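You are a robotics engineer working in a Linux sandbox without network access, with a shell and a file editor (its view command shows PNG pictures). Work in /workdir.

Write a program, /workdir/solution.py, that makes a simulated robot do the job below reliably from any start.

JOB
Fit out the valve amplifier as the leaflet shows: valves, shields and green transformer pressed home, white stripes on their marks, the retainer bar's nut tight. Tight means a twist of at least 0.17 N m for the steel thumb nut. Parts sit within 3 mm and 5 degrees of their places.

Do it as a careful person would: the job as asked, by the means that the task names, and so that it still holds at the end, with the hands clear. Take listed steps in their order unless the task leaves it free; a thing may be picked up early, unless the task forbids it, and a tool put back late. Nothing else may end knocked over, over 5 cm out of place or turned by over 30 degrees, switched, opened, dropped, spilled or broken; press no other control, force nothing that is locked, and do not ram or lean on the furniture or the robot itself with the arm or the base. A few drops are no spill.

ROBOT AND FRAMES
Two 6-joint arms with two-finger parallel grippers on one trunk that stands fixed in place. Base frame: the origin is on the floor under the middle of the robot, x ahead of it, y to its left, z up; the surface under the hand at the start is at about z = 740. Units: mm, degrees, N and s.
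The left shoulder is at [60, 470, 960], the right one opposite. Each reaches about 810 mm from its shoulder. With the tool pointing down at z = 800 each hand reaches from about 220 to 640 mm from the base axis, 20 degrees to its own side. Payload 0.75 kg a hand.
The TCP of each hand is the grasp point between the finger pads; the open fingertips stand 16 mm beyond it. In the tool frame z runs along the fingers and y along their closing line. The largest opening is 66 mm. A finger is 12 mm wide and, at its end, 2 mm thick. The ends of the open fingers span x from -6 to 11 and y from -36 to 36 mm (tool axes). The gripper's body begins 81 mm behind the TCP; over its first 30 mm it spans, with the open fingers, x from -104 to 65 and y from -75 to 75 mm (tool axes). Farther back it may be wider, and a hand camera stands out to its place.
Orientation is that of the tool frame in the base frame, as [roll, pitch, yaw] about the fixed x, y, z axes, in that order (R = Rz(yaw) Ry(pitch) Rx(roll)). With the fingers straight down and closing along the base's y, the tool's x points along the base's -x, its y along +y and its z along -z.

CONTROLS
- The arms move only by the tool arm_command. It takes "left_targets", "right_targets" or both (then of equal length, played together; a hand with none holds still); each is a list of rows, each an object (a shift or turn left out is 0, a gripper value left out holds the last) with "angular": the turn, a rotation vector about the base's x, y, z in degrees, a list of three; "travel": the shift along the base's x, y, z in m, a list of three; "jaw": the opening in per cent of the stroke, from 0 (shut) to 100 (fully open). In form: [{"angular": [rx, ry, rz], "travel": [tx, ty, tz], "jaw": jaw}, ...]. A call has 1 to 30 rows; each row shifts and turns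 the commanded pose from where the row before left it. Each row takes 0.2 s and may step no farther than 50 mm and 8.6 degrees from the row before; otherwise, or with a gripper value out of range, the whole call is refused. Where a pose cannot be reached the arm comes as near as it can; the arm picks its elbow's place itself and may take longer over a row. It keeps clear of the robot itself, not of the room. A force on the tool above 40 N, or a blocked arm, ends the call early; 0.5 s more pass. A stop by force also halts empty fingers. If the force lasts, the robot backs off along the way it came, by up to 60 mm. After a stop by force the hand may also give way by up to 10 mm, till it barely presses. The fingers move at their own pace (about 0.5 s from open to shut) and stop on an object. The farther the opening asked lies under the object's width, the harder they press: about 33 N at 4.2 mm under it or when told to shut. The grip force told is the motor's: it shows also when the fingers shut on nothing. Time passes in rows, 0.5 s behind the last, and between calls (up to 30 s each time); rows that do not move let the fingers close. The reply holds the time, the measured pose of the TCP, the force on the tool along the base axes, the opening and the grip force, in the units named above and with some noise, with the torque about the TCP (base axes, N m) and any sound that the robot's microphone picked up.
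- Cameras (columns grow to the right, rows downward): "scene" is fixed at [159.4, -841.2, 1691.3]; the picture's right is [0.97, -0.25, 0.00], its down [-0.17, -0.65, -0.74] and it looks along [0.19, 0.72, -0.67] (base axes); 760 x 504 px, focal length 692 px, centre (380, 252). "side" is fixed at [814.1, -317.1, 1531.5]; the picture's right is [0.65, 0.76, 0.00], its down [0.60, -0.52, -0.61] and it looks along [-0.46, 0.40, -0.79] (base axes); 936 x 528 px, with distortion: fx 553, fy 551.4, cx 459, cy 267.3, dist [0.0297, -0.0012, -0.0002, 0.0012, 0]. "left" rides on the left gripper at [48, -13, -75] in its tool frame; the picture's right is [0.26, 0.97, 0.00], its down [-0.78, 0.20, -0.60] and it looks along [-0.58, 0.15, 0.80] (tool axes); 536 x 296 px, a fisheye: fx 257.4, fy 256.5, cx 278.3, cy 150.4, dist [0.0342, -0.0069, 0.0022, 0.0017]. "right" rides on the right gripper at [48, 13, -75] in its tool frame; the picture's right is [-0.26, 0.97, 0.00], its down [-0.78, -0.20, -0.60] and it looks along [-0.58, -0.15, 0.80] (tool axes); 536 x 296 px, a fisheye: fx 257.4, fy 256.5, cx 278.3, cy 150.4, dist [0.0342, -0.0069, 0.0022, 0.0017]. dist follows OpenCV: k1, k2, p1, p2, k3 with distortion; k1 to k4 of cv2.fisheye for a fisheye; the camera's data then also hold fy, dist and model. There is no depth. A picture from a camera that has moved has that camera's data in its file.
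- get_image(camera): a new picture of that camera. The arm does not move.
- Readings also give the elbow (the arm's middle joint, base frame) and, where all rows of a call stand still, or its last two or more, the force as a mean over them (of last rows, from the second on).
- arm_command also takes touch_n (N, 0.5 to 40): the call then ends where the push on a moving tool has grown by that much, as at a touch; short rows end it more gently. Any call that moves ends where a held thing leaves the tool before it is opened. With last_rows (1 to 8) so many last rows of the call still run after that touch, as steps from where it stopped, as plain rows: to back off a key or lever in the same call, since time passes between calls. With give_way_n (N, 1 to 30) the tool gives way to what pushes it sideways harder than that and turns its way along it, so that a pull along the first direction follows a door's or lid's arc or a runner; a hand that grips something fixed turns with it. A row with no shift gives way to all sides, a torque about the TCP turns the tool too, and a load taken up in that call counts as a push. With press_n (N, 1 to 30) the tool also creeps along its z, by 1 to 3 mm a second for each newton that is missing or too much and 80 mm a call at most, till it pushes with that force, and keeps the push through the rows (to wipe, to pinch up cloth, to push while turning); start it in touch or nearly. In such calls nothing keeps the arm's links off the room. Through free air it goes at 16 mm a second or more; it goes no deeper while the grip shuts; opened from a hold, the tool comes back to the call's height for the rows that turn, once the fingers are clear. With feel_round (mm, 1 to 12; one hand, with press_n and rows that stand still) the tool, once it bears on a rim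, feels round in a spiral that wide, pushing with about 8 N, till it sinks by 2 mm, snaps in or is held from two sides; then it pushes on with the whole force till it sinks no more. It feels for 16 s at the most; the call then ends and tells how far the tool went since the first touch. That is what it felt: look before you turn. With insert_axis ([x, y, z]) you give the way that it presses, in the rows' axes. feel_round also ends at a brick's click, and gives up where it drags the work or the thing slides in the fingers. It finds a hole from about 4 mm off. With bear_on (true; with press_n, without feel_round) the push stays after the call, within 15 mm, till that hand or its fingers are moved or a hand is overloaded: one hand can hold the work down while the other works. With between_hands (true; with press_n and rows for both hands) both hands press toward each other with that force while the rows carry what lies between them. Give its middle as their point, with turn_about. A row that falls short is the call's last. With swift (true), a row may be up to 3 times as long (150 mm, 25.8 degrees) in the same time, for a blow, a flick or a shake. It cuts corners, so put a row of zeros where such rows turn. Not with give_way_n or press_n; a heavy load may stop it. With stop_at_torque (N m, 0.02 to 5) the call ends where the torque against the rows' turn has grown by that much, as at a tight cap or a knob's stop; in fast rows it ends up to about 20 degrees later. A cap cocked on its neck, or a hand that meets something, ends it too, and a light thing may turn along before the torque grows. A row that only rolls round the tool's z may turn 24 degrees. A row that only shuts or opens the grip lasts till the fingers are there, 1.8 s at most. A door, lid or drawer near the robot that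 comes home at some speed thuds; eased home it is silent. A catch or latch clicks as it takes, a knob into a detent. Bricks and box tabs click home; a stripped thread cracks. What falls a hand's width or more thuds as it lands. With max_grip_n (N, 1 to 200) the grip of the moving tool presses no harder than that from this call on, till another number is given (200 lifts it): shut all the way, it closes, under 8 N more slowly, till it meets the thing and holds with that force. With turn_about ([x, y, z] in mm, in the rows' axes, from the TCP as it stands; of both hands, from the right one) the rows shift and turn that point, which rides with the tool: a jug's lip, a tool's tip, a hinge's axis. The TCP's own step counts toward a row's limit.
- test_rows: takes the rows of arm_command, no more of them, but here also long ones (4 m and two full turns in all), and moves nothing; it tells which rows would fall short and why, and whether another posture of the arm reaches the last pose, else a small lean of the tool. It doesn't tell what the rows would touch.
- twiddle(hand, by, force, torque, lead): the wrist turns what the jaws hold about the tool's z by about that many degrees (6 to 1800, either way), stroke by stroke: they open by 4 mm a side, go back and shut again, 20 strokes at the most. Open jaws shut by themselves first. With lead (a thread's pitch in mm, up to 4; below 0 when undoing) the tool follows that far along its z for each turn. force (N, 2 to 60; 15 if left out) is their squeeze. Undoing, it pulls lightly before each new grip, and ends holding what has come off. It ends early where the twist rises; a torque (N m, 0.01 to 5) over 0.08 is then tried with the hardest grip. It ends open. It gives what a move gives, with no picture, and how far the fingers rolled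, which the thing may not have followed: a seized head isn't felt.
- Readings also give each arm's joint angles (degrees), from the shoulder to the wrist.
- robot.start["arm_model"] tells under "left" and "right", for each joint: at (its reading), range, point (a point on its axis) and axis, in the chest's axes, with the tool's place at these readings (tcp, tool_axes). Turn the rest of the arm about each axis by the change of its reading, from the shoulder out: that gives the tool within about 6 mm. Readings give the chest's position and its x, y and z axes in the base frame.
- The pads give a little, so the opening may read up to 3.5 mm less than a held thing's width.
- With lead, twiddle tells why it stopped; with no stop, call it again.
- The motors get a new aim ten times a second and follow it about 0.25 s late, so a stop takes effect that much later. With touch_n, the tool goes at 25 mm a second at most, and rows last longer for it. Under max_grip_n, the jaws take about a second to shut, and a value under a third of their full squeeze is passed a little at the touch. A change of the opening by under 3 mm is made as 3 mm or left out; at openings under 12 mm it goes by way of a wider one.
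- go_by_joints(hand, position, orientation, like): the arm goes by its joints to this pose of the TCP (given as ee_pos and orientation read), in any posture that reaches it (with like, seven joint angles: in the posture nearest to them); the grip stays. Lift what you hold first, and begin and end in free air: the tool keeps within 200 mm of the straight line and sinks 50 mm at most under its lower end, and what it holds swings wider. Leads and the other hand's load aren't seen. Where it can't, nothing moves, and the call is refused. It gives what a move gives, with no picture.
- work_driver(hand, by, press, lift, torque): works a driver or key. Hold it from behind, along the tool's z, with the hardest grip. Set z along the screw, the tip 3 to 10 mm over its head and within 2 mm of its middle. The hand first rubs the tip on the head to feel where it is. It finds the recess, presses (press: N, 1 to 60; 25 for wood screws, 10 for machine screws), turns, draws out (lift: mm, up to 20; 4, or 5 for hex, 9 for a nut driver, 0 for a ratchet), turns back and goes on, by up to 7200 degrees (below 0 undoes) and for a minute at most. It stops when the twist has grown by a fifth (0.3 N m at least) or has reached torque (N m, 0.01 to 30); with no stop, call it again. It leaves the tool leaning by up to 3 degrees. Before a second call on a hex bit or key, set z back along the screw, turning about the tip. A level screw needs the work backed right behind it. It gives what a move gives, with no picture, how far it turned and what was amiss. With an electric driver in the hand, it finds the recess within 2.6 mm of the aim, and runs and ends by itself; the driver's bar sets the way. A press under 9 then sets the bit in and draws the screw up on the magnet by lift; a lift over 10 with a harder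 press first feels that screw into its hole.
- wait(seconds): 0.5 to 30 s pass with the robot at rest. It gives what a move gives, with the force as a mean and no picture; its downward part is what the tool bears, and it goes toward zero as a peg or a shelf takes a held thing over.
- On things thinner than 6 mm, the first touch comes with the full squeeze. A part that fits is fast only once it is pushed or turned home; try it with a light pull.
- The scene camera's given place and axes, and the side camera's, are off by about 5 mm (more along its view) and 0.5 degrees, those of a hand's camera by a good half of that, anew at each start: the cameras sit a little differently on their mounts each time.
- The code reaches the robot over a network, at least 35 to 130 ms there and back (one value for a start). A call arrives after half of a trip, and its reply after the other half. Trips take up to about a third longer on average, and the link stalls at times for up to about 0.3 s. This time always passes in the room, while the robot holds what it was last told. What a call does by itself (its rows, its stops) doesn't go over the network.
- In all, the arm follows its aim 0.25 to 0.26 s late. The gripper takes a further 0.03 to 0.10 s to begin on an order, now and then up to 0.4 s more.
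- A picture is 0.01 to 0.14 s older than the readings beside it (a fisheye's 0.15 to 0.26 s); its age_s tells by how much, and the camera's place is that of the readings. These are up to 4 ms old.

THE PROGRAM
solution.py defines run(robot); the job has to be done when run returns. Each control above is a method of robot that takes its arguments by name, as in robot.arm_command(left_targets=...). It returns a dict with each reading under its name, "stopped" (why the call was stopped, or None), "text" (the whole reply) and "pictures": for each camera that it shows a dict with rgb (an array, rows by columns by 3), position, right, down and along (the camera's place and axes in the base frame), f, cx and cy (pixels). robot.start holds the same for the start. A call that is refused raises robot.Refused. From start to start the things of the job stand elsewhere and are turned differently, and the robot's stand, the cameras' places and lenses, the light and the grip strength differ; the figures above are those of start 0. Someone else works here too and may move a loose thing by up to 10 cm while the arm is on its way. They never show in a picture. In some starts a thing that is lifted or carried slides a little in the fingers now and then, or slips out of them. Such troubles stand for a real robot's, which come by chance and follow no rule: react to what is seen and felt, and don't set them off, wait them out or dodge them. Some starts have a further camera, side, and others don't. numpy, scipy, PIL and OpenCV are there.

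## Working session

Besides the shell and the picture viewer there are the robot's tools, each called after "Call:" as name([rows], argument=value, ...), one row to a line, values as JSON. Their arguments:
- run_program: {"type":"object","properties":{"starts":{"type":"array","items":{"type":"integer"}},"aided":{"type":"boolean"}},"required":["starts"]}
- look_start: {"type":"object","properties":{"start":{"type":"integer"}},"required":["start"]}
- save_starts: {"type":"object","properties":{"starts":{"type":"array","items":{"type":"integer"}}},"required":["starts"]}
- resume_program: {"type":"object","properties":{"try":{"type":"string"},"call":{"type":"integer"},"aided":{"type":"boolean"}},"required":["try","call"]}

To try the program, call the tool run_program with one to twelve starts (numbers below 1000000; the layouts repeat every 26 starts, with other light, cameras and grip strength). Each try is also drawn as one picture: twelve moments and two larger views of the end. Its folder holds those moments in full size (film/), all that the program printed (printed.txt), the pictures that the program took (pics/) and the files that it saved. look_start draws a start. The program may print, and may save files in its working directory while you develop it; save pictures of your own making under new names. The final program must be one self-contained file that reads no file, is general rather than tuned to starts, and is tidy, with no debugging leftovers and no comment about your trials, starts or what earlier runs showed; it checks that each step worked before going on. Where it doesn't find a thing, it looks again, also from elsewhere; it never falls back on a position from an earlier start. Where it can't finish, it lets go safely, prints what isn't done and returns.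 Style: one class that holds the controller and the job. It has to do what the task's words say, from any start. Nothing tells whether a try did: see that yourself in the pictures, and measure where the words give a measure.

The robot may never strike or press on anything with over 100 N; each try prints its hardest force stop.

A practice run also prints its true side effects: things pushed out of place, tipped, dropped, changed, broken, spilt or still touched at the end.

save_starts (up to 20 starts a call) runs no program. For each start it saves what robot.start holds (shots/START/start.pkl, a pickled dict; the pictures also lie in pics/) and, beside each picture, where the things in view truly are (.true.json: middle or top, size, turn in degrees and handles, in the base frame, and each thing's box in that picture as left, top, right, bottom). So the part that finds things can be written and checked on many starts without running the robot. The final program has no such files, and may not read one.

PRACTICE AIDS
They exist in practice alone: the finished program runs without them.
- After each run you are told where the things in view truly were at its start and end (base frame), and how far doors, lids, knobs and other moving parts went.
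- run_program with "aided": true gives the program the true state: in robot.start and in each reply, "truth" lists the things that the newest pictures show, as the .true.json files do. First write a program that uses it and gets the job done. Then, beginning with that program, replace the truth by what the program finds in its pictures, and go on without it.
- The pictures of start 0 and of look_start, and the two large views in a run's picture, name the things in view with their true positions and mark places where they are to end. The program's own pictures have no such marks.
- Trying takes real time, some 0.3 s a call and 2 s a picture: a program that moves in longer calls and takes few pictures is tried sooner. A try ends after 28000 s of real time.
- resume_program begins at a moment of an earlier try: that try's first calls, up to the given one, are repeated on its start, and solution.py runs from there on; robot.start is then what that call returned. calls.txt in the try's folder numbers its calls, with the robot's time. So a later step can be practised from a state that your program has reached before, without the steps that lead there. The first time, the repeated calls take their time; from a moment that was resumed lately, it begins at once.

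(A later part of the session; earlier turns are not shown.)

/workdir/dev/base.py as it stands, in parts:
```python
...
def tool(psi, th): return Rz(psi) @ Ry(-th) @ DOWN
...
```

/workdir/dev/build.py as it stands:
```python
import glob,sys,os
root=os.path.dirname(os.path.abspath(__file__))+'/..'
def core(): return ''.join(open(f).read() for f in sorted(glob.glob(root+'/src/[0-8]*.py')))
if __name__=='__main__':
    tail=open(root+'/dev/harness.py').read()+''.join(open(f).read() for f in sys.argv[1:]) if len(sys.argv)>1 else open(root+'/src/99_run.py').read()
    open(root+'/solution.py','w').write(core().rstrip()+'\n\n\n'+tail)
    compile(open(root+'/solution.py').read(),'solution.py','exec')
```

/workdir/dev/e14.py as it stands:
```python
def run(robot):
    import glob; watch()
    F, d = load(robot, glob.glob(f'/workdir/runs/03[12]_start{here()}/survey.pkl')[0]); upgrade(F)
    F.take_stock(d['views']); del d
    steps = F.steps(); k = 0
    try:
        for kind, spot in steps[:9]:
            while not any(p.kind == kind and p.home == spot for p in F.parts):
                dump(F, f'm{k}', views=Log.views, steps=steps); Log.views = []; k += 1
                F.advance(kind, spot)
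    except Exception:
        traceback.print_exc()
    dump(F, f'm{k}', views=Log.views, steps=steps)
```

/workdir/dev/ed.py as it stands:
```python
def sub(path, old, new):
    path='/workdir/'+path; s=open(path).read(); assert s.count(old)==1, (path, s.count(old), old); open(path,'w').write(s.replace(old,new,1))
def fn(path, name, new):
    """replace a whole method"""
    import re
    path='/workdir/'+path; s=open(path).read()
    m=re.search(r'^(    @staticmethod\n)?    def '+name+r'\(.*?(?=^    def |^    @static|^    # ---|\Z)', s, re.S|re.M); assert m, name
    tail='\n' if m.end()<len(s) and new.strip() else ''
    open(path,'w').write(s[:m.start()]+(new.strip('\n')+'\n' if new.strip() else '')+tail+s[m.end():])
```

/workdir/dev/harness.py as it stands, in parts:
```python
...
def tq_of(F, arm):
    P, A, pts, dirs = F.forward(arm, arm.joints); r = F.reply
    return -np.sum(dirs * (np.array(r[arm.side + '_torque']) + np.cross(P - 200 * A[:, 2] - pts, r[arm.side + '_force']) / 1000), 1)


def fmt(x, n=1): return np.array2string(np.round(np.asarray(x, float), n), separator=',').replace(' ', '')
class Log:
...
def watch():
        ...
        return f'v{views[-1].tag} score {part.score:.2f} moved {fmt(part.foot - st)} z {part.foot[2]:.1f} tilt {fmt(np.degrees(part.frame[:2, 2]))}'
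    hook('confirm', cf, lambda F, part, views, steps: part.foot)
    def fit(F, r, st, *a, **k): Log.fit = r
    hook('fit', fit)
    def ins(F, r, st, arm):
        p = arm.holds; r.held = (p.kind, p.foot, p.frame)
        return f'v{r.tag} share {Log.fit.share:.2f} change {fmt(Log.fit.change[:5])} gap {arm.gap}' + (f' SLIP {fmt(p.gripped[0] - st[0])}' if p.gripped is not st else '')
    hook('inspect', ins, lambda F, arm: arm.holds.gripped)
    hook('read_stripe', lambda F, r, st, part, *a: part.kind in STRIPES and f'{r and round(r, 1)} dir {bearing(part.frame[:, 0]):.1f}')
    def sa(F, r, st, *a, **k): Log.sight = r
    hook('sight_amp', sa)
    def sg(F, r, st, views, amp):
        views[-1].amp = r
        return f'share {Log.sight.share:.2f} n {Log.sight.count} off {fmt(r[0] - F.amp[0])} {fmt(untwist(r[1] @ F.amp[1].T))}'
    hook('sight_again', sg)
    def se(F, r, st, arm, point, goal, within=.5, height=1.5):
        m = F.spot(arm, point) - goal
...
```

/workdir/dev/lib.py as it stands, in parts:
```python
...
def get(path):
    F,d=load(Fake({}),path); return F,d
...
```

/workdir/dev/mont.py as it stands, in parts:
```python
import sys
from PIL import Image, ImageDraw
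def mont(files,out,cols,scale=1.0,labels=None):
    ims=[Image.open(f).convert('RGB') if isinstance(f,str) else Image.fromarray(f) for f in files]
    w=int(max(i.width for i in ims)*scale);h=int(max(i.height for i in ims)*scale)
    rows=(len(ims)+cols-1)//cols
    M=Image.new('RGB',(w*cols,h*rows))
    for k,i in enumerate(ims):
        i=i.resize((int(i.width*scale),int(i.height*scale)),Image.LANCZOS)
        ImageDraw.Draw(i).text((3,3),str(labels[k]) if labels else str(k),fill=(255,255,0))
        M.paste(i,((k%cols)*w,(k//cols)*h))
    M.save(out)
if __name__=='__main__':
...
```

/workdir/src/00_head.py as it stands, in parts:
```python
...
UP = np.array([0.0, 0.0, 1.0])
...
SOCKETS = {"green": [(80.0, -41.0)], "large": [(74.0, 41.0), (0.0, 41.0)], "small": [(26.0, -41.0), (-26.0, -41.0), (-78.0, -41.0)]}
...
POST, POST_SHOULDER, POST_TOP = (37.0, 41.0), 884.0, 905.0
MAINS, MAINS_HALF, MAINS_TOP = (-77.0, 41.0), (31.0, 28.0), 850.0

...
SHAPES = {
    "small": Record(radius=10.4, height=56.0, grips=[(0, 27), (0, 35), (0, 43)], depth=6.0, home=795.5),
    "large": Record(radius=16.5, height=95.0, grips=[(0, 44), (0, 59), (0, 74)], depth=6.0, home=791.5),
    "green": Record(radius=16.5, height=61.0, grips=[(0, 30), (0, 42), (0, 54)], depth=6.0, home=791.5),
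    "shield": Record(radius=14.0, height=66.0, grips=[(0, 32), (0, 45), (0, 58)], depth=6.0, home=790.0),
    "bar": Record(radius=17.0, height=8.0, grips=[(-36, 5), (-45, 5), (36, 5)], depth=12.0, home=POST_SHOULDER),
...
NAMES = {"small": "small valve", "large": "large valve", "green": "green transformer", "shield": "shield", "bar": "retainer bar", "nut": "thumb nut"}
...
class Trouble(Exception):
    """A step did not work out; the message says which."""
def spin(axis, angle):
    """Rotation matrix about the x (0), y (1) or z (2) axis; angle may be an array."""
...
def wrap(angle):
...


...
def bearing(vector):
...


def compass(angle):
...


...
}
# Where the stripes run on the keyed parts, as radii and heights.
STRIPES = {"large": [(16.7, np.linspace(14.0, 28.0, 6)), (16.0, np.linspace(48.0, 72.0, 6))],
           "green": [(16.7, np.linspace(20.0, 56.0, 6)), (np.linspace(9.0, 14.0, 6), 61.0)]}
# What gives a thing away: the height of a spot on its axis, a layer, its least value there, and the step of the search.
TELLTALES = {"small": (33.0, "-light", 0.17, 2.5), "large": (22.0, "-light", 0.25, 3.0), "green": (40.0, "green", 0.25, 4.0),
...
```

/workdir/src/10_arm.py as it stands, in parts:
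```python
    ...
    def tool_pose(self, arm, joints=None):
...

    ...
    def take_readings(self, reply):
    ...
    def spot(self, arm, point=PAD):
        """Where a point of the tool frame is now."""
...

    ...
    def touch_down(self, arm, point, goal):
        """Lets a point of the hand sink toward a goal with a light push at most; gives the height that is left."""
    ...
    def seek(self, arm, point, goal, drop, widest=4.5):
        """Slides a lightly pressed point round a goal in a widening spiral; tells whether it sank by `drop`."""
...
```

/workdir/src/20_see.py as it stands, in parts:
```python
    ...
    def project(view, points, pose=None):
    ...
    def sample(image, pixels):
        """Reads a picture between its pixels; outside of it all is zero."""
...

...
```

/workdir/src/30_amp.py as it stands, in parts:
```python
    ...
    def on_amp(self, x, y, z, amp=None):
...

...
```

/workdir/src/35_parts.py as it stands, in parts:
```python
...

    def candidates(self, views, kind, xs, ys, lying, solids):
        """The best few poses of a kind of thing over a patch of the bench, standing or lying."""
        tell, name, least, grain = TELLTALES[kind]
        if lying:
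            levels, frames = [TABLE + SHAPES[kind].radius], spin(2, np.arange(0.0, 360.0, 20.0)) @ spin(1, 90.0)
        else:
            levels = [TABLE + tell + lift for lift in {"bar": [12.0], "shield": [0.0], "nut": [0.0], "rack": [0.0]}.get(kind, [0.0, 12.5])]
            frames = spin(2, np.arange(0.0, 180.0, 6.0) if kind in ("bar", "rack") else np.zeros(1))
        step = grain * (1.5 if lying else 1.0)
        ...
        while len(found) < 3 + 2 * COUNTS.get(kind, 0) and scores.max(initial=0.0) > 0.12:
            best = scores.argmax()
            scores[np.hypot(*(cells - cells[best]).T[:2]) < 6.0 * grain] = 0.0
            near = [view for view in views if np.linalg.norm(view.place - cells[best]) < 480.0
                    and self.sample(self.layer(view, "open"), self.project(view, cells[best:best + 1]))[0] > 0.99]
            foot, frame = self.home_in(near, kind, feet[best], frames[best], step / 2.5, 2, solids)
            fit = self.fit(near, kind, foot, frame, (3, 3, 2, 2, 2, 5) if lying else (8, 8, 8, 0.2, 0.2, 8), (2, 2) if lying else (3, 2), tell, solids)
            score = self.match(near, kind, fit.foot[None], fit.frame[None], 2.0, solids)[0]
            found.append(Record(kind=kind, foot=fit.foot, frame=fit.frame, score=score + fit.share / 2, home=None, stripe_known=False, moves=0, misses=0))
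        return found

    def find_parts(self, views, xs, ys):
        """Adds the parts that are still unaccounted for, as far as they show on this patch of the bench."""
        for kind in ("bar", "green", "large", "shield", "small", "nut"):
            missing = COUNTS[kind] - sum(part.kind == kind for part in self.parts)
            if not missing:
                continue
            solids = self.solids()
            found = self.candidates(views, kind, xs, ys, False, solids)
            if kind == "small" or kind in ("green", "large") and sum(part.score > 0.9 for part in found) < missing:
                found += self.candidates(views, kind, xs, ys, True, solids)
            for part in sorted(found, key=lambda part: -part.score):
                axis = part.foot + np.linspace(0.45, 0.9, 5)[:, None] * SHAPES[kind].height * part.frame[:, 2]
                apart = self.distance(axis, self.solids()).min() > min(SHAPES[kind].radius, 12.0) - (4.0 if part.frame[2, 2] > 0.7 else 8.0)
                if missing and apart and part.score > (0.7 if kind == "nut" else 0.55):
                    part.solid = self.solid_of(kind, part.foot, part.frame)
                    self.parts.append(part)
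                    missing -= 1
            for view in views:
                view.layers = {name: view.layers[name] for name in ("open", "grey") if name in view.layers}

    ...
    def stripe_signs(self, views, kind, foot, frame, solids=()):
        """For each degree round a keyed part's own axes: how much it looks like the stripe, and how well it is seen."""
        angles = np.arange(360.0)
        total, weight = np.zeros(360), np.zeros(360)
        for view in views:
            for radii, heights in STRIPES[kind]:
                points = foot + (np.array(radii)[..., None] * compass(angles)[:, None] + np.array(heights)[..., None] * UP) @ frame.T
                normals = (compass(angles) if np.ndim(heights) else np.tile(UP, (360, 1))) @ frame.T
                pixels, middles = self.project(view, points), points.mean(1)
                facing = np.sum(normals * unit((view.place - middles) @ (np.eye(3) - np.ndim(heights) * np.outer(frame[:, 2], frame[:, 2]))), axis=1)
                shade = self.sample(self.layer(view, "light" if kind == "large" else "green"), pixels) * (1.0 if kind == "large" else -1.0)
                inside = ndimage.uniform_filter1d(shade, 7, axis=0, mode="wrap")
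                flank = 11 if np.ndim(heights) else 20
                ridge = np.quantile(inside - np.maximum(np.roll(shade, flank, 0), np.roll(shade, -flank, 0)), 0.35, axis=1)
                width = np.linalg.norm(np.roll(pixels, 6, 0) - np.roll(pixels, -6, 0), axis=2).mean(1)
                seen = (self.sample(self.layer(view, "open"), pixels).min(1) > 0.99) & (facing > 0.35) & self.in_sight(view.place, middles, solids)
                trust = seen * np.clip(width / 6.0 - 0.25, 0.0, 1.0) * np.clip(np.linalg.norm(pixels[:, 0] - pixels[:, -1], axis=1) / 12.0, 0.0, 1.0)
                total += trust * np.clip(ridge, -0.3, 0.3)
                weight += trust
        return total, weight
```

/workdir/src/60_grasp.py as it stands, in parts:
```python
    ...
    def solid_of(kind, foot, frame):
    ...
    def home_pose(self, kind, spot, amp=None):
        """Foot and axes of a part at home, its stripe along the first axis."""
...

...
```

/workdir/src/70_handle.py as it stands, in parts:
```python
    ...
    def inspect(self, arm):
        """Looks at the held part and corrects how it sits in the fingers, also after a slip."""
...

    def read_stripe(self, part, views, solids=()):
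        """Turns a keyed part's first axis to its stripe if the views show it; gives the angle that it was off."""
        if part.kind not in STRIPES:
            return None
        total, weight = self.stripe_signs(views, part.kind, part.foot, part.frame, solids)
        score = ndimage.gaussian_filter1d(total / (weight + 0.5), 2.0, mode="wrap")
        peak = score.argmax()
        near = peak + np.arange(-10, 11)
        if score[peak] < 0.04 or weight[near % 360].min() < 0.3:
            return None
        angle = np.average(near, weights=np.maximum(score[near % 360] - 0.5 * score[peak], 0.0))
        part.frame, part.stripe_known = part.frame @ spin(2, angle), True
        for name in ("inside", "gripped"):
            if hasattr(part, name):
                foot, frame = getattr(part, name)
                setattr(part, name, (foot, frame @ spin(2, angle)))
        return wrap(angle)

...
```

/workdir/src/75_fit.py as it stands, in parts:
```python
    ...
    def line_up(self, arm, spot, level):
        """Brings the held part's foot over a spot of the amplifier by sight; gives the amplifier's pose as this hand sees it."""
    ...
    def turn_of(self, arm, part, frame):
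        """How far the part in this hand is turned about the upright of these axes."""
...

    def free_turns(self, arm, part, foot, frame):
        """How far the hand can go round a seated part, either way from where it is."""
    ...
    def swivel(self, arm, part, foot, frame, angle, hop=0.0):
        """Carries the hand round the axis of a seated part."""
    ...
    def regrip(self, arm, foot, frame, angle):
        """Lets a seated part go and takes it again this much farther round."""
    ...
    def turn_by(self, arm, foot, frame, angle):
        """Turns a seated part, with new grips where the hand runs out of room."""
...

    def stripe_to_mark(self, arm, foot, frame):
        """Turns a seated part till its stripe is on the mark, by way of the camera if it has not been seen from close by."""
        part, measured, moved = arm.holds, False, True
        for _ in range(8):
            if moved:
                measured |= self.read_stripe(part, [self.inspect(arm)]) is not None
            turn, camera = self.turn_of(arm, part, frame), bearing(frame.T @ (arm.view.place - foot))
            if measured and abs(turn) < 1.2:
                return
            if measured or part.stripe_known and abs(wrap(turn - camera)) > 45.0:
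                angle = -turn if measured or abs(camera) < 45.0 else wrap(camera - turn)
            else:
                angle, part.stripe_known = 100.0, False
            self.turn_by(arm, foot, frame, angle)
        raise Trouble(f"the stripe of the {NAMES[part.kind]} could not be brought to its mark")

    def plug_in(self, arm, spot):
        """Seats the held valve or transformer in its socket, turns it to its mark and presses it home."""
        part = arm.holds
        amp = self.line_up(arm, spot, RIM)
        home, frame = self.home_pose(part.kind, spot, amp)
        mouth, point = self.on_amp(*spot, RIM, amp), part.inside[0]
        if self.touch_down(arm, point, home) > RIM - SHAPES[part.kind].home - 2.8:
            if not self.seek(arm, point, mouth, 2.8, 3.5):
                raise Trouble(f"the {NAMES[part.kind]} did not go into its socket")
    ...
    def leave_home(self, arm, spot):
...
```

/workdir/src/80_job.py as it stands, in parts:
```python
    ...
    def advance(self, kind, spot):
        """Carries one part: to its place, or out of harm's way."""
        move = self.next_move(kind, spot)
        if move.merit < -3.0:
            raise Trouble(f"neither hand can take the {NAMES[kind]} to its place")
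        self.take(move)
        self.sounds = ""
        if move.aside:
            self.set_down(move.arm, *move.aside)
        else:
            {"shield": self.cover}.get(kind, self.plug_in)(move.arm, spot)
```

View /tmp/m.png

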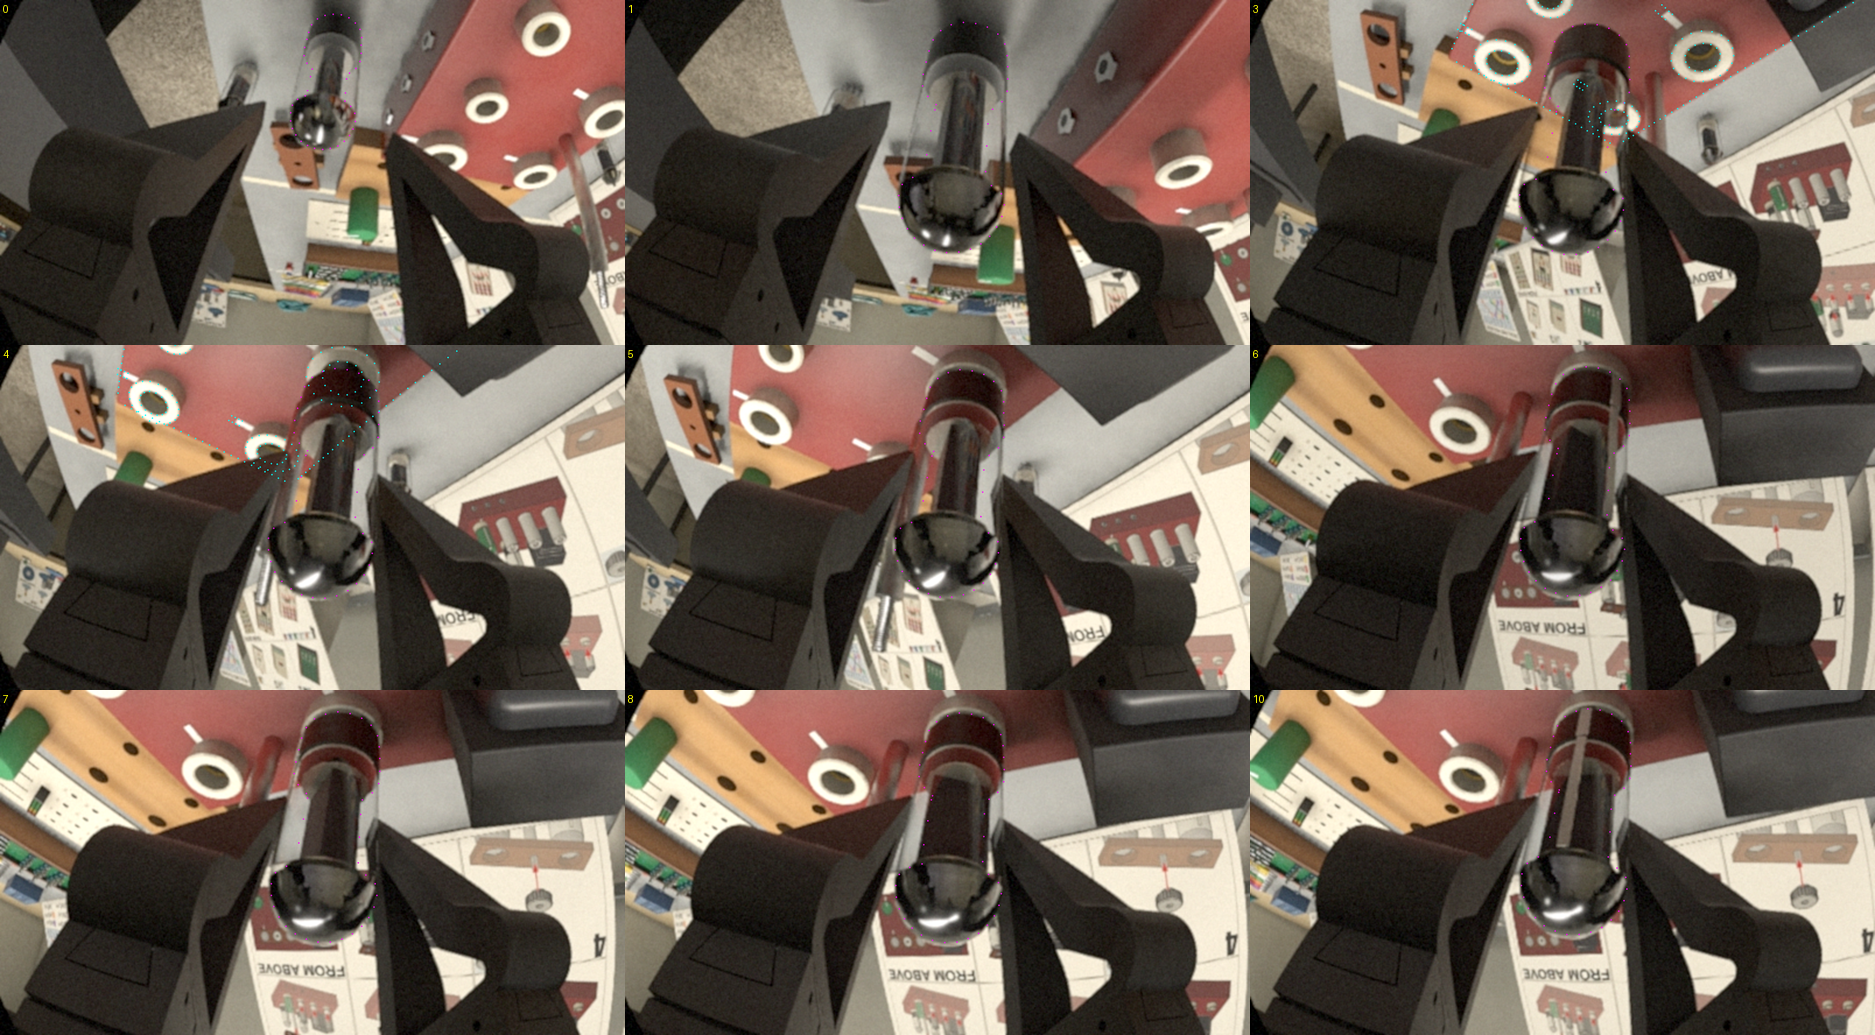

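```bash
cd /workdir/dev; cat > t12.py <<'E'
from lib import *
F,d=get('../runs/034_start0/m3.pkl'); V=d['views']; ims=[]
for i in (5,6,7,9,10,11):
    v=V[i]; k,foot,frame=v.held; a,w=F.stripe_signs([v],k,foot,frame); sc=ndimage.gaussian_filter1d(a/(w+.5),2,mode='wrap'); b=sc.argmax()
    cam=bearing(frame.T@(v.place-foot)); print(i,'cam %.0f peak %.0f %.3f'%(cam,wrap(b),sc[b]),w[(b+np.arange(-12,13,4))%360],'seen',wrap(np.flatnonzero(w>.3)-cam).min().round(),wrap(np.flatnonzero(w>.3)-cam).max().round())
    ang=cam+np.arange(-90,90,.5); z=np.arange(95,5,-.3); P=foot+(16.6*compass(ang)[None]+z[:,None,None]*UP)@frame.T
    im=F.sample(v.rgb,F.project(v,P)); ims.append((255*np.clip(im/200,0,1)**.7).astype(np.uint8))
mont(ims,'/tmp/m.png',3,1.5)
E
python3 t12.py
```

```text
5 cam 92 peak 86 0.017 [2. 2. 2. 2. 2. 2. 2.] seen -58.0 58.0
6 cam 27 peak -9 0.020 [0.87 0.9  0.93 0.96 1.99 2.   2.  ] seen -58.0 58.0
7 cam -75 peak 0 0.000 [0. 0. 0. 0. 0. 0. 0.] seen -58.0 57.0
9 cam 95 peak 0 0.000 [0. 0. 0. 0. 0. 0. 0.] seen -57.0 58.0
10 cam -19 peak -6 0.210 [2. 2. 2. 2. 2. 2. 2.] seen -58.0 57.0
11 cam -14 peak -1 0.218 [2. 2. 2. 2. 2. 2. 2.] seen -57.0 58.0
```

View /tmp/m.png

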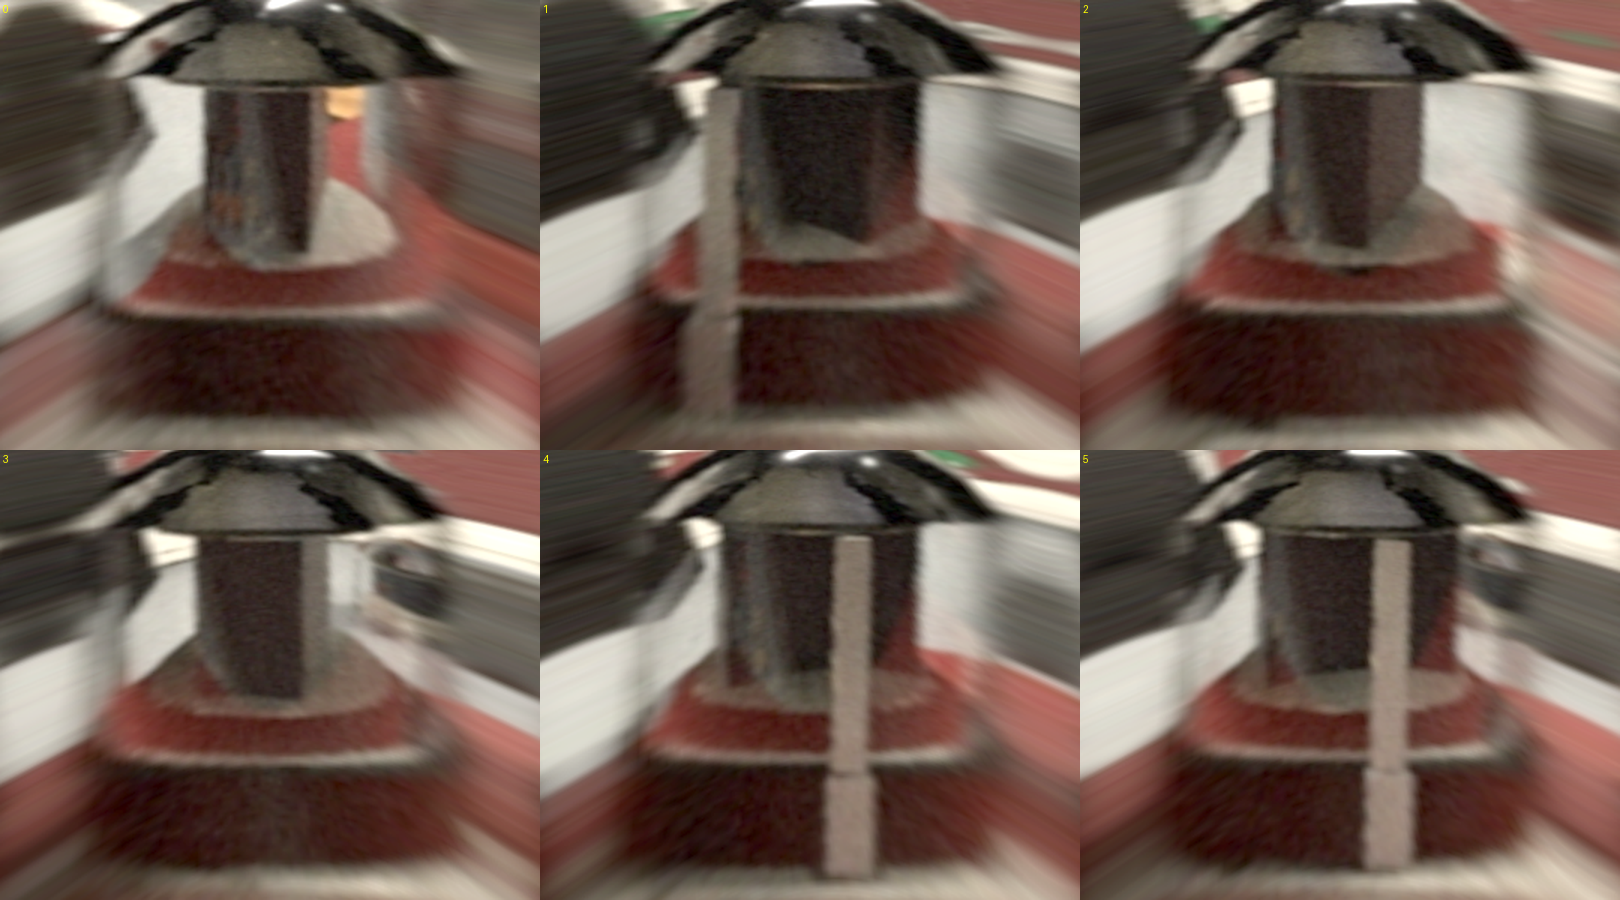

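```bash
cd /workdir/dev; python3 - <<'E'
from ed import *
sub('src/00_head.py','''# Where the stripes run on the keyed parts, as radii and heights.
STRIPES = {"large": [(16.7, np.linspace(14.0, 28.0, 6)), (16.0, np.linspace(48.0, 72.0, 6))],
           "green": [(16.7, np.linspace(20.0, 56.0, 6)), (np.linspace(9.0, 14.0, 6), 61.0)]}
''','''# The stripes on the keyed parts: radii, heights, degrees to clear ground beside them, and how squarely they must be seen.
STRIPES = {"large": [(16.7, np.linspace(14.0, 28.0, 6), 13, 0.4), (16.0, np.linspace(48.0, 72.0, 6), 11, 0.9)],
           "green": [(16.7, np.linspace(20.0, 56.0, 6), 13, 0.4), (np.linspace(9.0, 14.0, 6), 61.0, 22, 0.35)]}
''')
sub('src/35_parts.py','for radii, heights in STRIPES[kind]:','for radii, heights, flank, square in STRIPES[kind]:')
sub('src/35_parts.py','''                flank = 11 if np.ndim(heights) else 20
''','')
sub('src/35_parts.py','(facing > 0.35)','(facing > square)')
sub('src/35_parts.py','"light" if kind == "large"','"white" if kind == "large"')
sub('src/35_parts.py','np.clip(ridge, -0.3, 0.3)','np.clip(ridge, -0.05, 0.3)')
sub('src/35_parts.py','stripe_known=False,','stripe_known=False, looked=np.zeros(360),')
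fn('src/70_handle.py','read_stripe','''
    def read_stripe(self, part, views, solids=()):
        """Turns a keyed part's first axis to its stripe if the views show it; tells whether they do."""
        if part.kind not in STRIPES:
            return False
        total, weight = self.stripe_signs(views, part.kind, part.foot, part.frame, solids)
        score = ndimage.gaussian_filter1d(total / (weight + 0.5), 2.0, mode="wrap")
        peak = score.argmax()
        near = peak + np.arange(-10, 11)
        if score[peak] < 0.04 or weight[near % 360].min() < 0.3:
            part.looked += ndimage.minimum_filter1d(weight, 21, mode="wrap")
            return False
        turn = spin(2, np.average(near, weights=np.maximum(score[near % 360] - 0.5 * score[peak], 0.0)))
        part.frame, part.stripe_known, part.looked = part.frame @ turn, True, np.zeros(360)
        part.inside, part.gripped = ((foot, frame @ turn) for foot, frame in (part.inside, part.gripped))
        return True
''')
sub('src/35_parts.py','''            found.append(Record(kind=kind, foot=fit.foot, frame=fit.frame, score=score + fit.share / 2, home=None, stripe_known=False, looked=np.zeros(360), moves=0, misses=0))
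''','''            found.append(self.new_part(kind, fit.foot, fit.frame, score + fit.share / 2))
''')
sub('src/35_parts.py','''                    part.solid = self.solid_of(kind, part.foot, part.frame)
''','')
sub('src/35_parts.py','''    def candidates(''','''    def new_part(self, kind, foot, frame, score):
        part = Record(kind=kind, score=score, home=None, stripe_known=False, looked=np.zeros(360), moves=0, misses=0)
        part.foot, part.frame, part.inside, part.gripped = foot, frame, (foot, frame), (foot, frame)
        part.solid = self.solid_of(kind, foot, frame) if kind in SHAPES else None
        return part

    def candidates(''')
fn('src/75_fit.py','stripe_to_mark','''
    def stripe_to_mark(self, arm, foot, frame):
        """Turns a seated part so that the camera sees its stripe squarely, and from there to the mark."""
        part, measured = arm.holds, False
        for _ in range(9):
            view = self.inspect(arm)
            camera = bearing(frame.T @ (view.place - foot))
            if not measured or abs(wrap(self.turn_of(arm, part, frame) - camera)) < 36.0:
                shows = self.read_stripe(part, [view])
                measured |= shows and abs(wrap(self.turn_of(arm, part, frame) - camera)) < 36.0
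                part.stripe_known &= shows or measured or abs(wrap(self.turn_of(arm, part, frame) - camera)) > 36.0
            turn = self.turn_of(arm, part, frame)
            if measured and abs(turn) < 1.2:
                return
            if measured:
                angle = -turn
            elif part.stripe_known:
                angle = wrap(camera + np.clip(-camera, -20.0, 20.0) - turn)
            else:
                angles = wrap(camera - turn - np.arange(360.0))
                angle = angles[np.argmax(ndimage.uniform_filter1d(np.exp(-part.looked), 80, mode="wrap") * (400.0 - np.abs(angles)))]
            self.turn_by(arm, foot, frame, angle)
        raise Trouble(f"the stripe of the {NAMES[part.kind]} could not be brought to its mark")
''')
open('/workdir/src/75_fit.py','a').write('''
    def onto_post(self, arm, depth):
        """Lines the hole of the held part up with the post and lets it sink this far."""
        part = arm.holds
        amp = self.line_up(arm, POST, POST_TOP)
        top, point = self.on_amp(*POST, POST_TOP, amp), part.inside[0]
        if self.touch_down(arm, point, top - depth * UP) > depth - 3.5:
            if not self.seek(arm, point, top, 3.5, 3.5):
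                raise Trouble(f"the {NAMES[part.kind]} did not go onto the post")
            self.touch_down(arm, point, top - depth * UP)
        return amp

    def lay_bar(self, arm, spot):
        """Lowers the bar over the post till it lies on the post's shoulder and the large valves."""
        amp = self.onto_post(arm, 12.0)
        home, point = self.home_pose("bar", spot, amp)[0], arm.holds.inside[0]
        if self.touch_down(arm, point, home - 2.0 * UP) > 4.5 and not self.seek(arm, point, home + 4.0 * UP, 2.0, 2.0):
            raise Trouble("the retainer bar does not come down on the valves")
        self.leave_home(arm, spot)

    def screw_on(self, arm, spot):
        """Sets the nut on the post and turns it down, stroke by stroke, till the twist rises."""
        part = arm.holds
        amp = self.onto_post(arm, 9.0)
        home, frame = self.home_pose("nut", spot, amp)
        foot, twists, turned = home + NUT_RUN * UP, [], 0.0
        while turned < 2.0 * 360.0 * NUT_RUN / PITCH:
            low, high = self.free_turns(arm, part, foot, frame)
            if high - low < 12.0:
                raise Trouble("there is no room to turn the thumb nut")
            if twists or high > 30.0:
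                self.regrip(arm, foot, frame, min(high, 150.0 + low))
                low -= min(high, 150.0 + low)
            self.swivel(arm, part, foot - 0.7 * UP, frame, low)
            twists.append(self.reply[arm.side + "_torque"][2])
            turned -= low
            foot = home + max(NUT_RUN - PITCH * turned / 360.0, 0.0) * UP
            if len(twists) > 5 and min(twists[-2:]) > np.median(twists) + 0.2:
                self.leave_home(arm, spot)
                return
        raise Trouble("the thumb nut does not get tight")
''')
sub('src/00_head.py','MAINS, MAINS_HALF','PITCH, NUT_RUN = 1.0, 6.0\nMAINS, MAINS_HALF')
sub('src/80_job.py','{"shield": self.cover}','{"shield": self.cover, "bar": self.lay_bar, "nut": self.screw_on}')
sub('dev/harness.py','''f'{r and round(r, 1)} dir''','''f'{r} dir''')
sub('dev/e14.py','steps[:9]','steps')
E
python3 t12.py; cd ..; python3 dev/build.py dev/e14.py
```

```text
5 cam 92 peak 86 0.018 [2. 2. 2. 2. 2. 2. 2.] seen -55.0 55.0
6 cam 27 peak -7 0.117 [0.89 0.92 0.95 0.98 1.   1.   1.  ] seen -55.0 55.0
7 cam -75 peak 0 0.000 [0. 0. 0. 0. 0. 0. 0.] seen -55.0 55.0
9 cam 95 peak 0 0.000 [0. 0. 0. 0. 0. 0. 0.] seen -54.0 55.0
10 cam -19 peak -5 0.224 [2. 2. 2. 2. 2. 1. 1.] seen -55.0 54.0
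11 cam -14 peak 0 0.230 [2. 2. 2. 2. 2. 1. 1.] seen -55.0 55.0
```

Call:
resume_program(try="031_start0", call=67)

```text
start 0: the program ran to its end; ended at 449 s after 221 calls; force stops 0; side effects: va small1 is still touched; picture: runs/035_start0/film.png
truly, at the start (base frame, mm): valve amplifier middle [461.0, 57.0, 822.0], turned -93.0 degrees; retainer bar middle [317.0, -125.0, 756.0], turned -80.0 degrees; large valve middle [610.0, -66.0, 787.0], turned -35.0 degrees; large valve middle [622.0, -154.0, 787.0], turned 85.0 degrees; small valve middle [604.0, -13.0, 768.0], turned -164.0 degrees; small valve middle [271.0, -24.0, 768.0], turned -52.0 degrees; small valve middle [561.0, -206.0, 768.0], turned 65.0 degrees; green transformer middle [393.0, -161.0, 781.0], turned -65.0 degrees; valve shield middle [309.0, 85.0, 773.0], turned 87.0 degrees; valve shield middle [326.0, 140.0, 773.0], turned -177.0 degrees; valve shield middle [342.0, 202.0, 773.0], turned 31.0 degrees; steel thumb nut middle [263.0, 230.0, 747.0], turned -92.0 degrees; orange block middle [410.0, 263.0, 765.0], turned -94.0 degrees; short cream block middle [330.0, 263.0, 752.0], turned -90.0 degrees; wooden rest middle [317.0, -125.0, 746.0], turned 10.0 degrees; teal block middle [410.0, 337.0, 777.0], turned -98.0 degrees
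truly, at the end (base frame, mm): valve amplifier middle [461.0, 57.0, 822.0], turned -93.0 degrees; retainer bar middle [317.0, -125.0, 756.0], turned -80.0 degrees; large valve middle [279.0, 170.0, 787.0], turned -60.0 degrees; large valve middle [501.0, 55.0, 840.0], turned -95.0 degrees; small valve middle [417.0, 33.0, 824.0], turned 151.0 degrees; small valve middle [423.0, 137.0, 825.0], turned -17.0 degrees; small valve middle [420.0, 85.0, 824.0], turned 44.0 degrees; green transformer middle [393.0, -161.0, 781.0], turned -65.0 degrees; valve shield middle [309.0, 85.0, 773.0], turned 87.0 degrees; valve shield middle [326.0, 140.0, 773.0], turned -177.0 degrees; valve shield middle [342.0, 202.0, 773.0], turned 31.0 degrees; steel thumb nut middle [263.0, 230.0, 747.0], turned -92.0 degrees; orange block middle [410.0, 263.0, 765.0], turned -94.0 degrees; orange block middle [490.0, 263.0, 765.0], turned -88.0 degrees; short cream block middle [330.0, 263.0, 752.0], turned -90.0 degrees; tall brown block middle [570.0, 263.0, 790.0], turned -86.0 degrees
ange [0.,0.2,-0.3,0.2,-0.] gap 19.5 SLIP [3.4,0.4,3.4]
  #192 sight_again(0) share 0.90 n 321 off [-1.,0.9,0.7] [0.3,-0.2,0.1]
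  #200 settle(7) MISS [0.7,0.2,1.3]
  #203 touch_down(3) [0.2,0.,-3.3]
   HEARD 207 ['heard: snap']
  #208 press(5) True [0.5,0.9,-1.5]
dump m4 call 211 t 336.9
  #211 next_move(0) ==== small (-26.0, -41.0): small at [557.,-210.,739.] right merit 8.9 lean 30 head -268 h 43 aside None t 337
  #214 confirm(0) v0 score 0.79 moved [-1.2,2.5,-1.2] z 737.9 tilt [-0.1,0.]
  #224 confirm(0) v1 score 0.99 moved [0.6,0.4,0.1] z 738.0 tilt [-0.4,0.]
  #227 inspect(1) v2 share 0.72 change [-0.,-0.9,0.4,-0.,0.] gap 19.5
  #229 inspect(1) v3 share 0.80 change [0.,-0.6,0.9,-0.4,0.] gap 19.5
  #229 sight_again(0) share 0.94 n 60 off [-0.1,0.9,0.2] [0.2,-0.2,0.1]
  #231 inspect(1) v4 share 0.60 change [0.,-0.5,0.7,0.5,0.] gap 19.5
  #231 sight_again(0) share 0.93 n 115 off [0.2,1.1,-0.1] [0.5,-0.4,0.1]
  #239 settle(7) MISS [0.,-1.5,-0.2]
  #241 touch_down(2) [1.,0.2,8.6]
  #244 seek(3) True [-1.1,0.3,-3.4]
  #245 touch_down(1) [-0.8,0.7,2.6]
   HEARD 248 ['heard: snap']
  #249 press(4) True [-0.9,0.9,-0.8]
dump m5 call 252 t 396.9
  #252 next_move(0) ==== small (-78.0, -41.0): small at [267.,-26.,740.] left merit 10.5 lean 15 head -120 h 43 aside None t 397
  #257 confirm(0) v0 score 1.14 moved [-0.8,0.5,0.8] z 741.0 tilt [0.1,0.1]
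  #265 confirm(0) v1 score 1.27 moved [0.2,0.7,1.2] z 742.3 tilt [0.1,0.]
  #268 inspect(1) v2 share 0.83 change [0.,-1.2,-0.1,0.1,0.] gap 19.5
  #270 inspect(1) v3 share 0.74 change [0.,-1.2,-0.3,-0.2,-0.] gap 19.5
  #270 sight_again(0) share 0.96 n 73 off [-0.4,0.3,-0.2] [0.2,0.2,0.1]
  #272 inspect(1) v4 share 0.67 change [-0.,-0.6,-0.7,-0.2,0.] gap 19.5
  #272 sight_again(0) share 0.89 n 129 off [-0.3,0.3,-0.1] [0.1,0.,0.2]
  #280 settle(7) MISS [2.8,-1.5,0.3]
  #281 touch_down(1) [2.5,-1.4,9.3]
  #288 seek(7) False [-0.4,0.8,-2.6]
Traceback (most recent call last):
  File "solution.py", line 1870, in run
    F.advance(kind, spot)
    ~~~~~~~~~^^^^^^^^^^^^
  File "solution.py", line 1639, in advance
    {"shield": self.cover, "bar": self.lay_bar, "nut": self.screw_on}.get(kind, self.plug_in)(move.arm, spot)
    ~~~~~~~~~~~~~~~~~~~~~~~~~~~~~~~~~~~~~~~~~~~~~~~~~~~~~~~~~~~~~~~~~~~~~~~~~~~~~~~~~~~~~~~~~^^^^^^^^^^^^^^^^
  File "solution.py", line 1536, in plug_in
    raise Trouble(f"the {NAMES[part.kind]} did not go into its socket")
<run_path>.Trouble: the small valve did not go into its socket
dump m6 call 288 t 448.9
```

```bash
cd /workdir/dev; cat > tr.py <<'E'
from lib import *
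F,d=get(glob.glob('/workdir/runs/'+sys.argv[1]+'.pkl')[0]); a,b=int(sys.argv[2]),int(sys.argv[3]); V=d['views']; v=[v for v in V if getattr(v,'amp',None)][-1]; arm=v.arm
k,foot,frame=v.held; pt=(foot-v.tool[0])@v.tool[1]; q=min([q for s in SOCKETS.values() for q in s]+[POST],key=lambda q:np.linalg.norm(F.on_amp(*q,0,v.amp)[:2]-foot[:2])); G=F.on_amp(*q,0,v.amp)*(1,1,0); last=None
print(k,q,arm.side,'joints',v.joints)
for n,name,kw,r in d['log']:
    if name!='arm_command' or n>b: continue
    F.take_readings(r); j=arm.joints.copy()
    if n>=a:
        rows=kw[arm.side+'_targets']; tr=np.sum([x['travel'] for x in rows],0)*1000; an=np.sum([x.get('angular',[0,0,0]) for x in rows],0)
        print(n,'%.1f'%r['t'],len(rows),'cmd',fmt(tr),fmt(an),'spot',fmt(F.spot(arm,pt)-G),'dj',fmt(j-last,2),'tq',fmt(tq_of(F,arm)[:3]),'lean%.1f'%np.degrees(np.arccos(-F.tool_pose(arm)[1][2,2])),r['stopped'] or '')
    last=j
E
python3 tr.py 035*/m6 271 288;  python3 tr.py 035*/m5 231 245
```

```text
small (-78.0, -41.0) left joints [ 39.73  27.95  90.13  10.93  51.93 -58.23]
271 430.0 5 cmd [39.7,18.5,-16.1] [1.6,1.4,-0.2] spot [0.4,-1.9,814.] dj [-5.1,3.54,-5.37,0.64,3.55,-5.34] tq [0.,1.6,-2.1] lean15.0 
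273 431.4 4 cmd [-4.6,1.4,-11.] [0.2,-0.1,0.] spot [1.,-1.1,808.5] dj [0.01,0.2,0.87,-0.09,-1.51,0.31] tq [0.6,1.6,1.6] lean15.1 
274 432.4 2 cmd [-0.4,-0.2,-3.4] [0.2,0.2,-0.] spot [0.9,-1.2,805.1] dj [0.07,0.26,0.29,-0.02,-0.66,0.1] tq [-0.,1.6,1.7] lean15.1 
275 433.4 2 cmd [-1.3,0.8,-0.3] [0.3,0.4,-0.1] spot [-0.1,-0.3,803.6] dj [-0.04,0.16,0.01,0.07,0.24,-0.32] tq [-0.1,1.2,0.5] lean14.8 
276 434.3 2 cmd [3.5,-3.1,17.9] [-1.5,-1.9,0.] spot [-0.2,-0.2,803.7] dj [0.04,0.,-0.05,-0.13,0.09,0.12] tq [0.7,-2.6,-0.2] lean14.7 
277 435.3 2 cmd [0.4,-0.8,1.4] [-0.2,-0.3,-0.] spot [-0.3,-1.4,804.2] dj [0.05,-0.1,0.12,0.23,-0.29,0.01] tq [0.,-3.1,1.1] lean15.0 
278 436.2 2 cmd [2.7,1.9,0.2] [-0.1,-0.2,0.4] spot [0.9,0.,804.5] dj [-0.17,-0.04,-0.,-0.13,0.06,-0.18] tq [0.1,-3.1,-0.3] lean15.0 
279 437.2 2 cmd [-1.6,-2.3,0.1] [-0.1,-0.1,-0.3] spot [0.8,-0.3,804.8] dj [0.,-0.04,0.01,0.11,-0.03,-0.06] tq [0.4,-2.7,-0.4] lean15.1 
280 438.1 2 cmd [-0.3,-0.7,0.1] [-0.,-0.1,-0.1] spot [3.3,-2.6,805.3] dj [0.06,0.04,-0.11,0.01,-0.67,0.09] tq [0.3,-3.,1.7] lean15.5 
281 439.3 3 cmd [-1.2,5.,-21.7] [1.6,1.9,0.3] spot [3.,-2.5,804.9] dj [-0.02,0.05,0.02,0.11,0.04,-0.2] tq [-0.3,3.,2.2] lean15.5 
282 440.7 4 cmd [-2.,1.7,-1.7] [0.5,0.6,-0.3] spot [2.9,-2.4,804.8] dj [0.01,-0.03,0.06,-0.02,-0.04,0.11] tq [0.,3.9,2.5] lean15.5 
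283 442.0 4 cmd [-3.1,-3.5,0.1] [-0.2,0.2,-0.3] spot [0.2,-0.5,801.5] dj [0.04,0.34,0.03,-0.12,0.53,-0.37] tq [0.6,1.3,0.9] lean14.9 
284 443.4 4 cmd [4.9,2.1,0.1] [-0.2,-0.7,0.4] spot [0.3,-0.3,799.5] dj [-0.05,0.23,0.03,0.1,-0.18,-0.06] tq [-0.4,1.8,0.7] lean14.9 
285 444.8 4 cmd [-2.7,2.1,-0.2] [0.5,0.8,-0.1] spot [0.6,0.2,799.5] dj [-0.08,0.01,-0.02,-0.,0.04,0.32] tq [-0.5,1.5,2.] lean14.8 
286 446.1 4 cmd [-2.8,-6.,0.2] [-0.5,-0.3,-0.4] spot [0.5,-0.4,799.4] dj [0.11,-0.01,0.04,-0.07,-0.16,-0.24] tq [1.3,2.5,3.] lean14.9 
287 447.5 4 cmd [4.5,0.7,0.2] [-0.4,-0.7,0.5] spot [0.9,-1.2,799.3] dj [0.12,0.03,-0.03,-0.16,-0.19,0.22] tq [0.1,4.1,1.] lean14.9 
288 448.9 4 cmd [-2.1,5.4,-0.4] [1.,1.,-0.1] spot [0.1,-0.3,799.4] dj [-0.15,-0.02,-0.01,0.24,0.34,-0.] tq [-0.2,1.4,0.1] lean14.8 
small (-26.0, -41.0) right joints [ 54.1   50.09  53.7   13.98  45.63 -23.48]
232 374.2 4 cmd [-2.6,1.9,11.1] [1.2,-2.3,0.2] spot [-5.8,-7.9,803.9] dj [0.34,-0.12,2.35,-0.62,-2.85,-0.06] tq [0.2,-4.,0.6] lean30.8 
233 375.1 2 cmd [-1.2,-1.5,-23.6] [-1.4,1.,-0.1] spot [-6.3,-6.3,802.6] dj [0.24,-0.08,0.56,-0.27,-1.02,0.07] tq [0.1,1.8,0.8] lean31.2 
234 376.1 2 cmd [3.7,1.6,26.1] [1.8,-1.3,-0.2] spot [-6.4,-6.3,802.8] dj [-0.01,-0.02,-0.01,0.07,0.06,-0.14] tq [-0.,-2.8,-0.3] lean31.2 
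235 377.0 2 cmd [1.2,-0.5,2.1] [0.1,-0.1,-0.1] spot [-6.9,-6.9,803.5] dj [-0.01,-0.05,-0.1,-0.02,0.37,0.03] tq [-0.1,-3.3,-1.6] lean31.0 
236 378.0 2 cmd [1.6,-0.1,1.5] [0.3,-0.2,-0.2] spot [-5.3,-7.1,804.] dj [-0.01,0.06,-0.21,-0.44,0.03,0.34] tq [0.,-3.6,-1.] lean31.0 
237 378.9 2 cmd [0.3,0.3,0.3] [0.1,-0.1,-0.] spot [-4.2,-7.8,804.6] dj [-0.13,-0.12,0.15,0.09,-0.11,-0.09] tq [-0.2,-3.1,-1.6] lean31.1 
238 379.9 2 cmd [-2.4,2.,0.3] [0.1,-0.1,0.2] spot [-3.8,-4.5,806.1] dj [0.01,0.03,-0.07,0.6,-0.66,-0.42] tq [-0.3,-3.3,1.] lean31.9 
239 380.9 2 cmd [0.9,-4.,-2.] [-0.8,0.6,-0.1] spot [-5.1,-8.1,804.6] dj [-0.05,-0.08,0.11,-0.28,0.87,0.07] tq [-0.5,-3.3,-0.5] lean31.0 
240 382.0 3 cmd [-3.8,0.5,-29.] [-1.6,0.9,0.2] spot [-4.1,-6.6,804.] dj [0.01,-0.02,0.38,0.19,-0.98,-0.36] tq [0.2,2.5,1.6] lean31.6 
241 383.2 3 cmd [0.7,0.2,-4.8] [-0.1,-0.,-0.1] spot [-4.,-6.4,803.9] dj [0.01,0.05,-0.07,-0.02,0.02,0.03] tq [0.3,3.7,0.8] lean31.6 
242 384.5 4 cmd [-2.4,-1.6,-6.5] [-0.8,0.5,0.2] spot [-3.9,-5.9,803.8] dj [0.08,-0.01,0.09,-0.26,-0.26,0.26] tq [0.3,4.8,0.6] lean31.7 
243 386.1 4 cmd [-0.8,-2.8,-0.7] [-0.8,0.3,0.2] spot [-6.6,-6.3,802.1] dj [0.08,0.1,-0.01,0.38,0.45,-0.65] tq [-1.2,3.3,1.9] lean31.3 
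244 387.5 4 cmd [5.7,-0.5,0.6] [0.6,-0.5,-0.6] spot [-6.2,-6.3,798.5] dj [0.03,0.37,-0.01,-0.24,-0.33,0.56] tq [-1.5,2.,1.6] lean31.2 
245 388.6 3 cmd [-0.3,1.9,-4.8] [0.2,-0.2,-0.] spot [-5.9,-5.8,798.] dj [-0.01,0.12,-0.1,0.06,-0.12,0.1] tq [-1.1,5.8,0.5] lean31.3 
```

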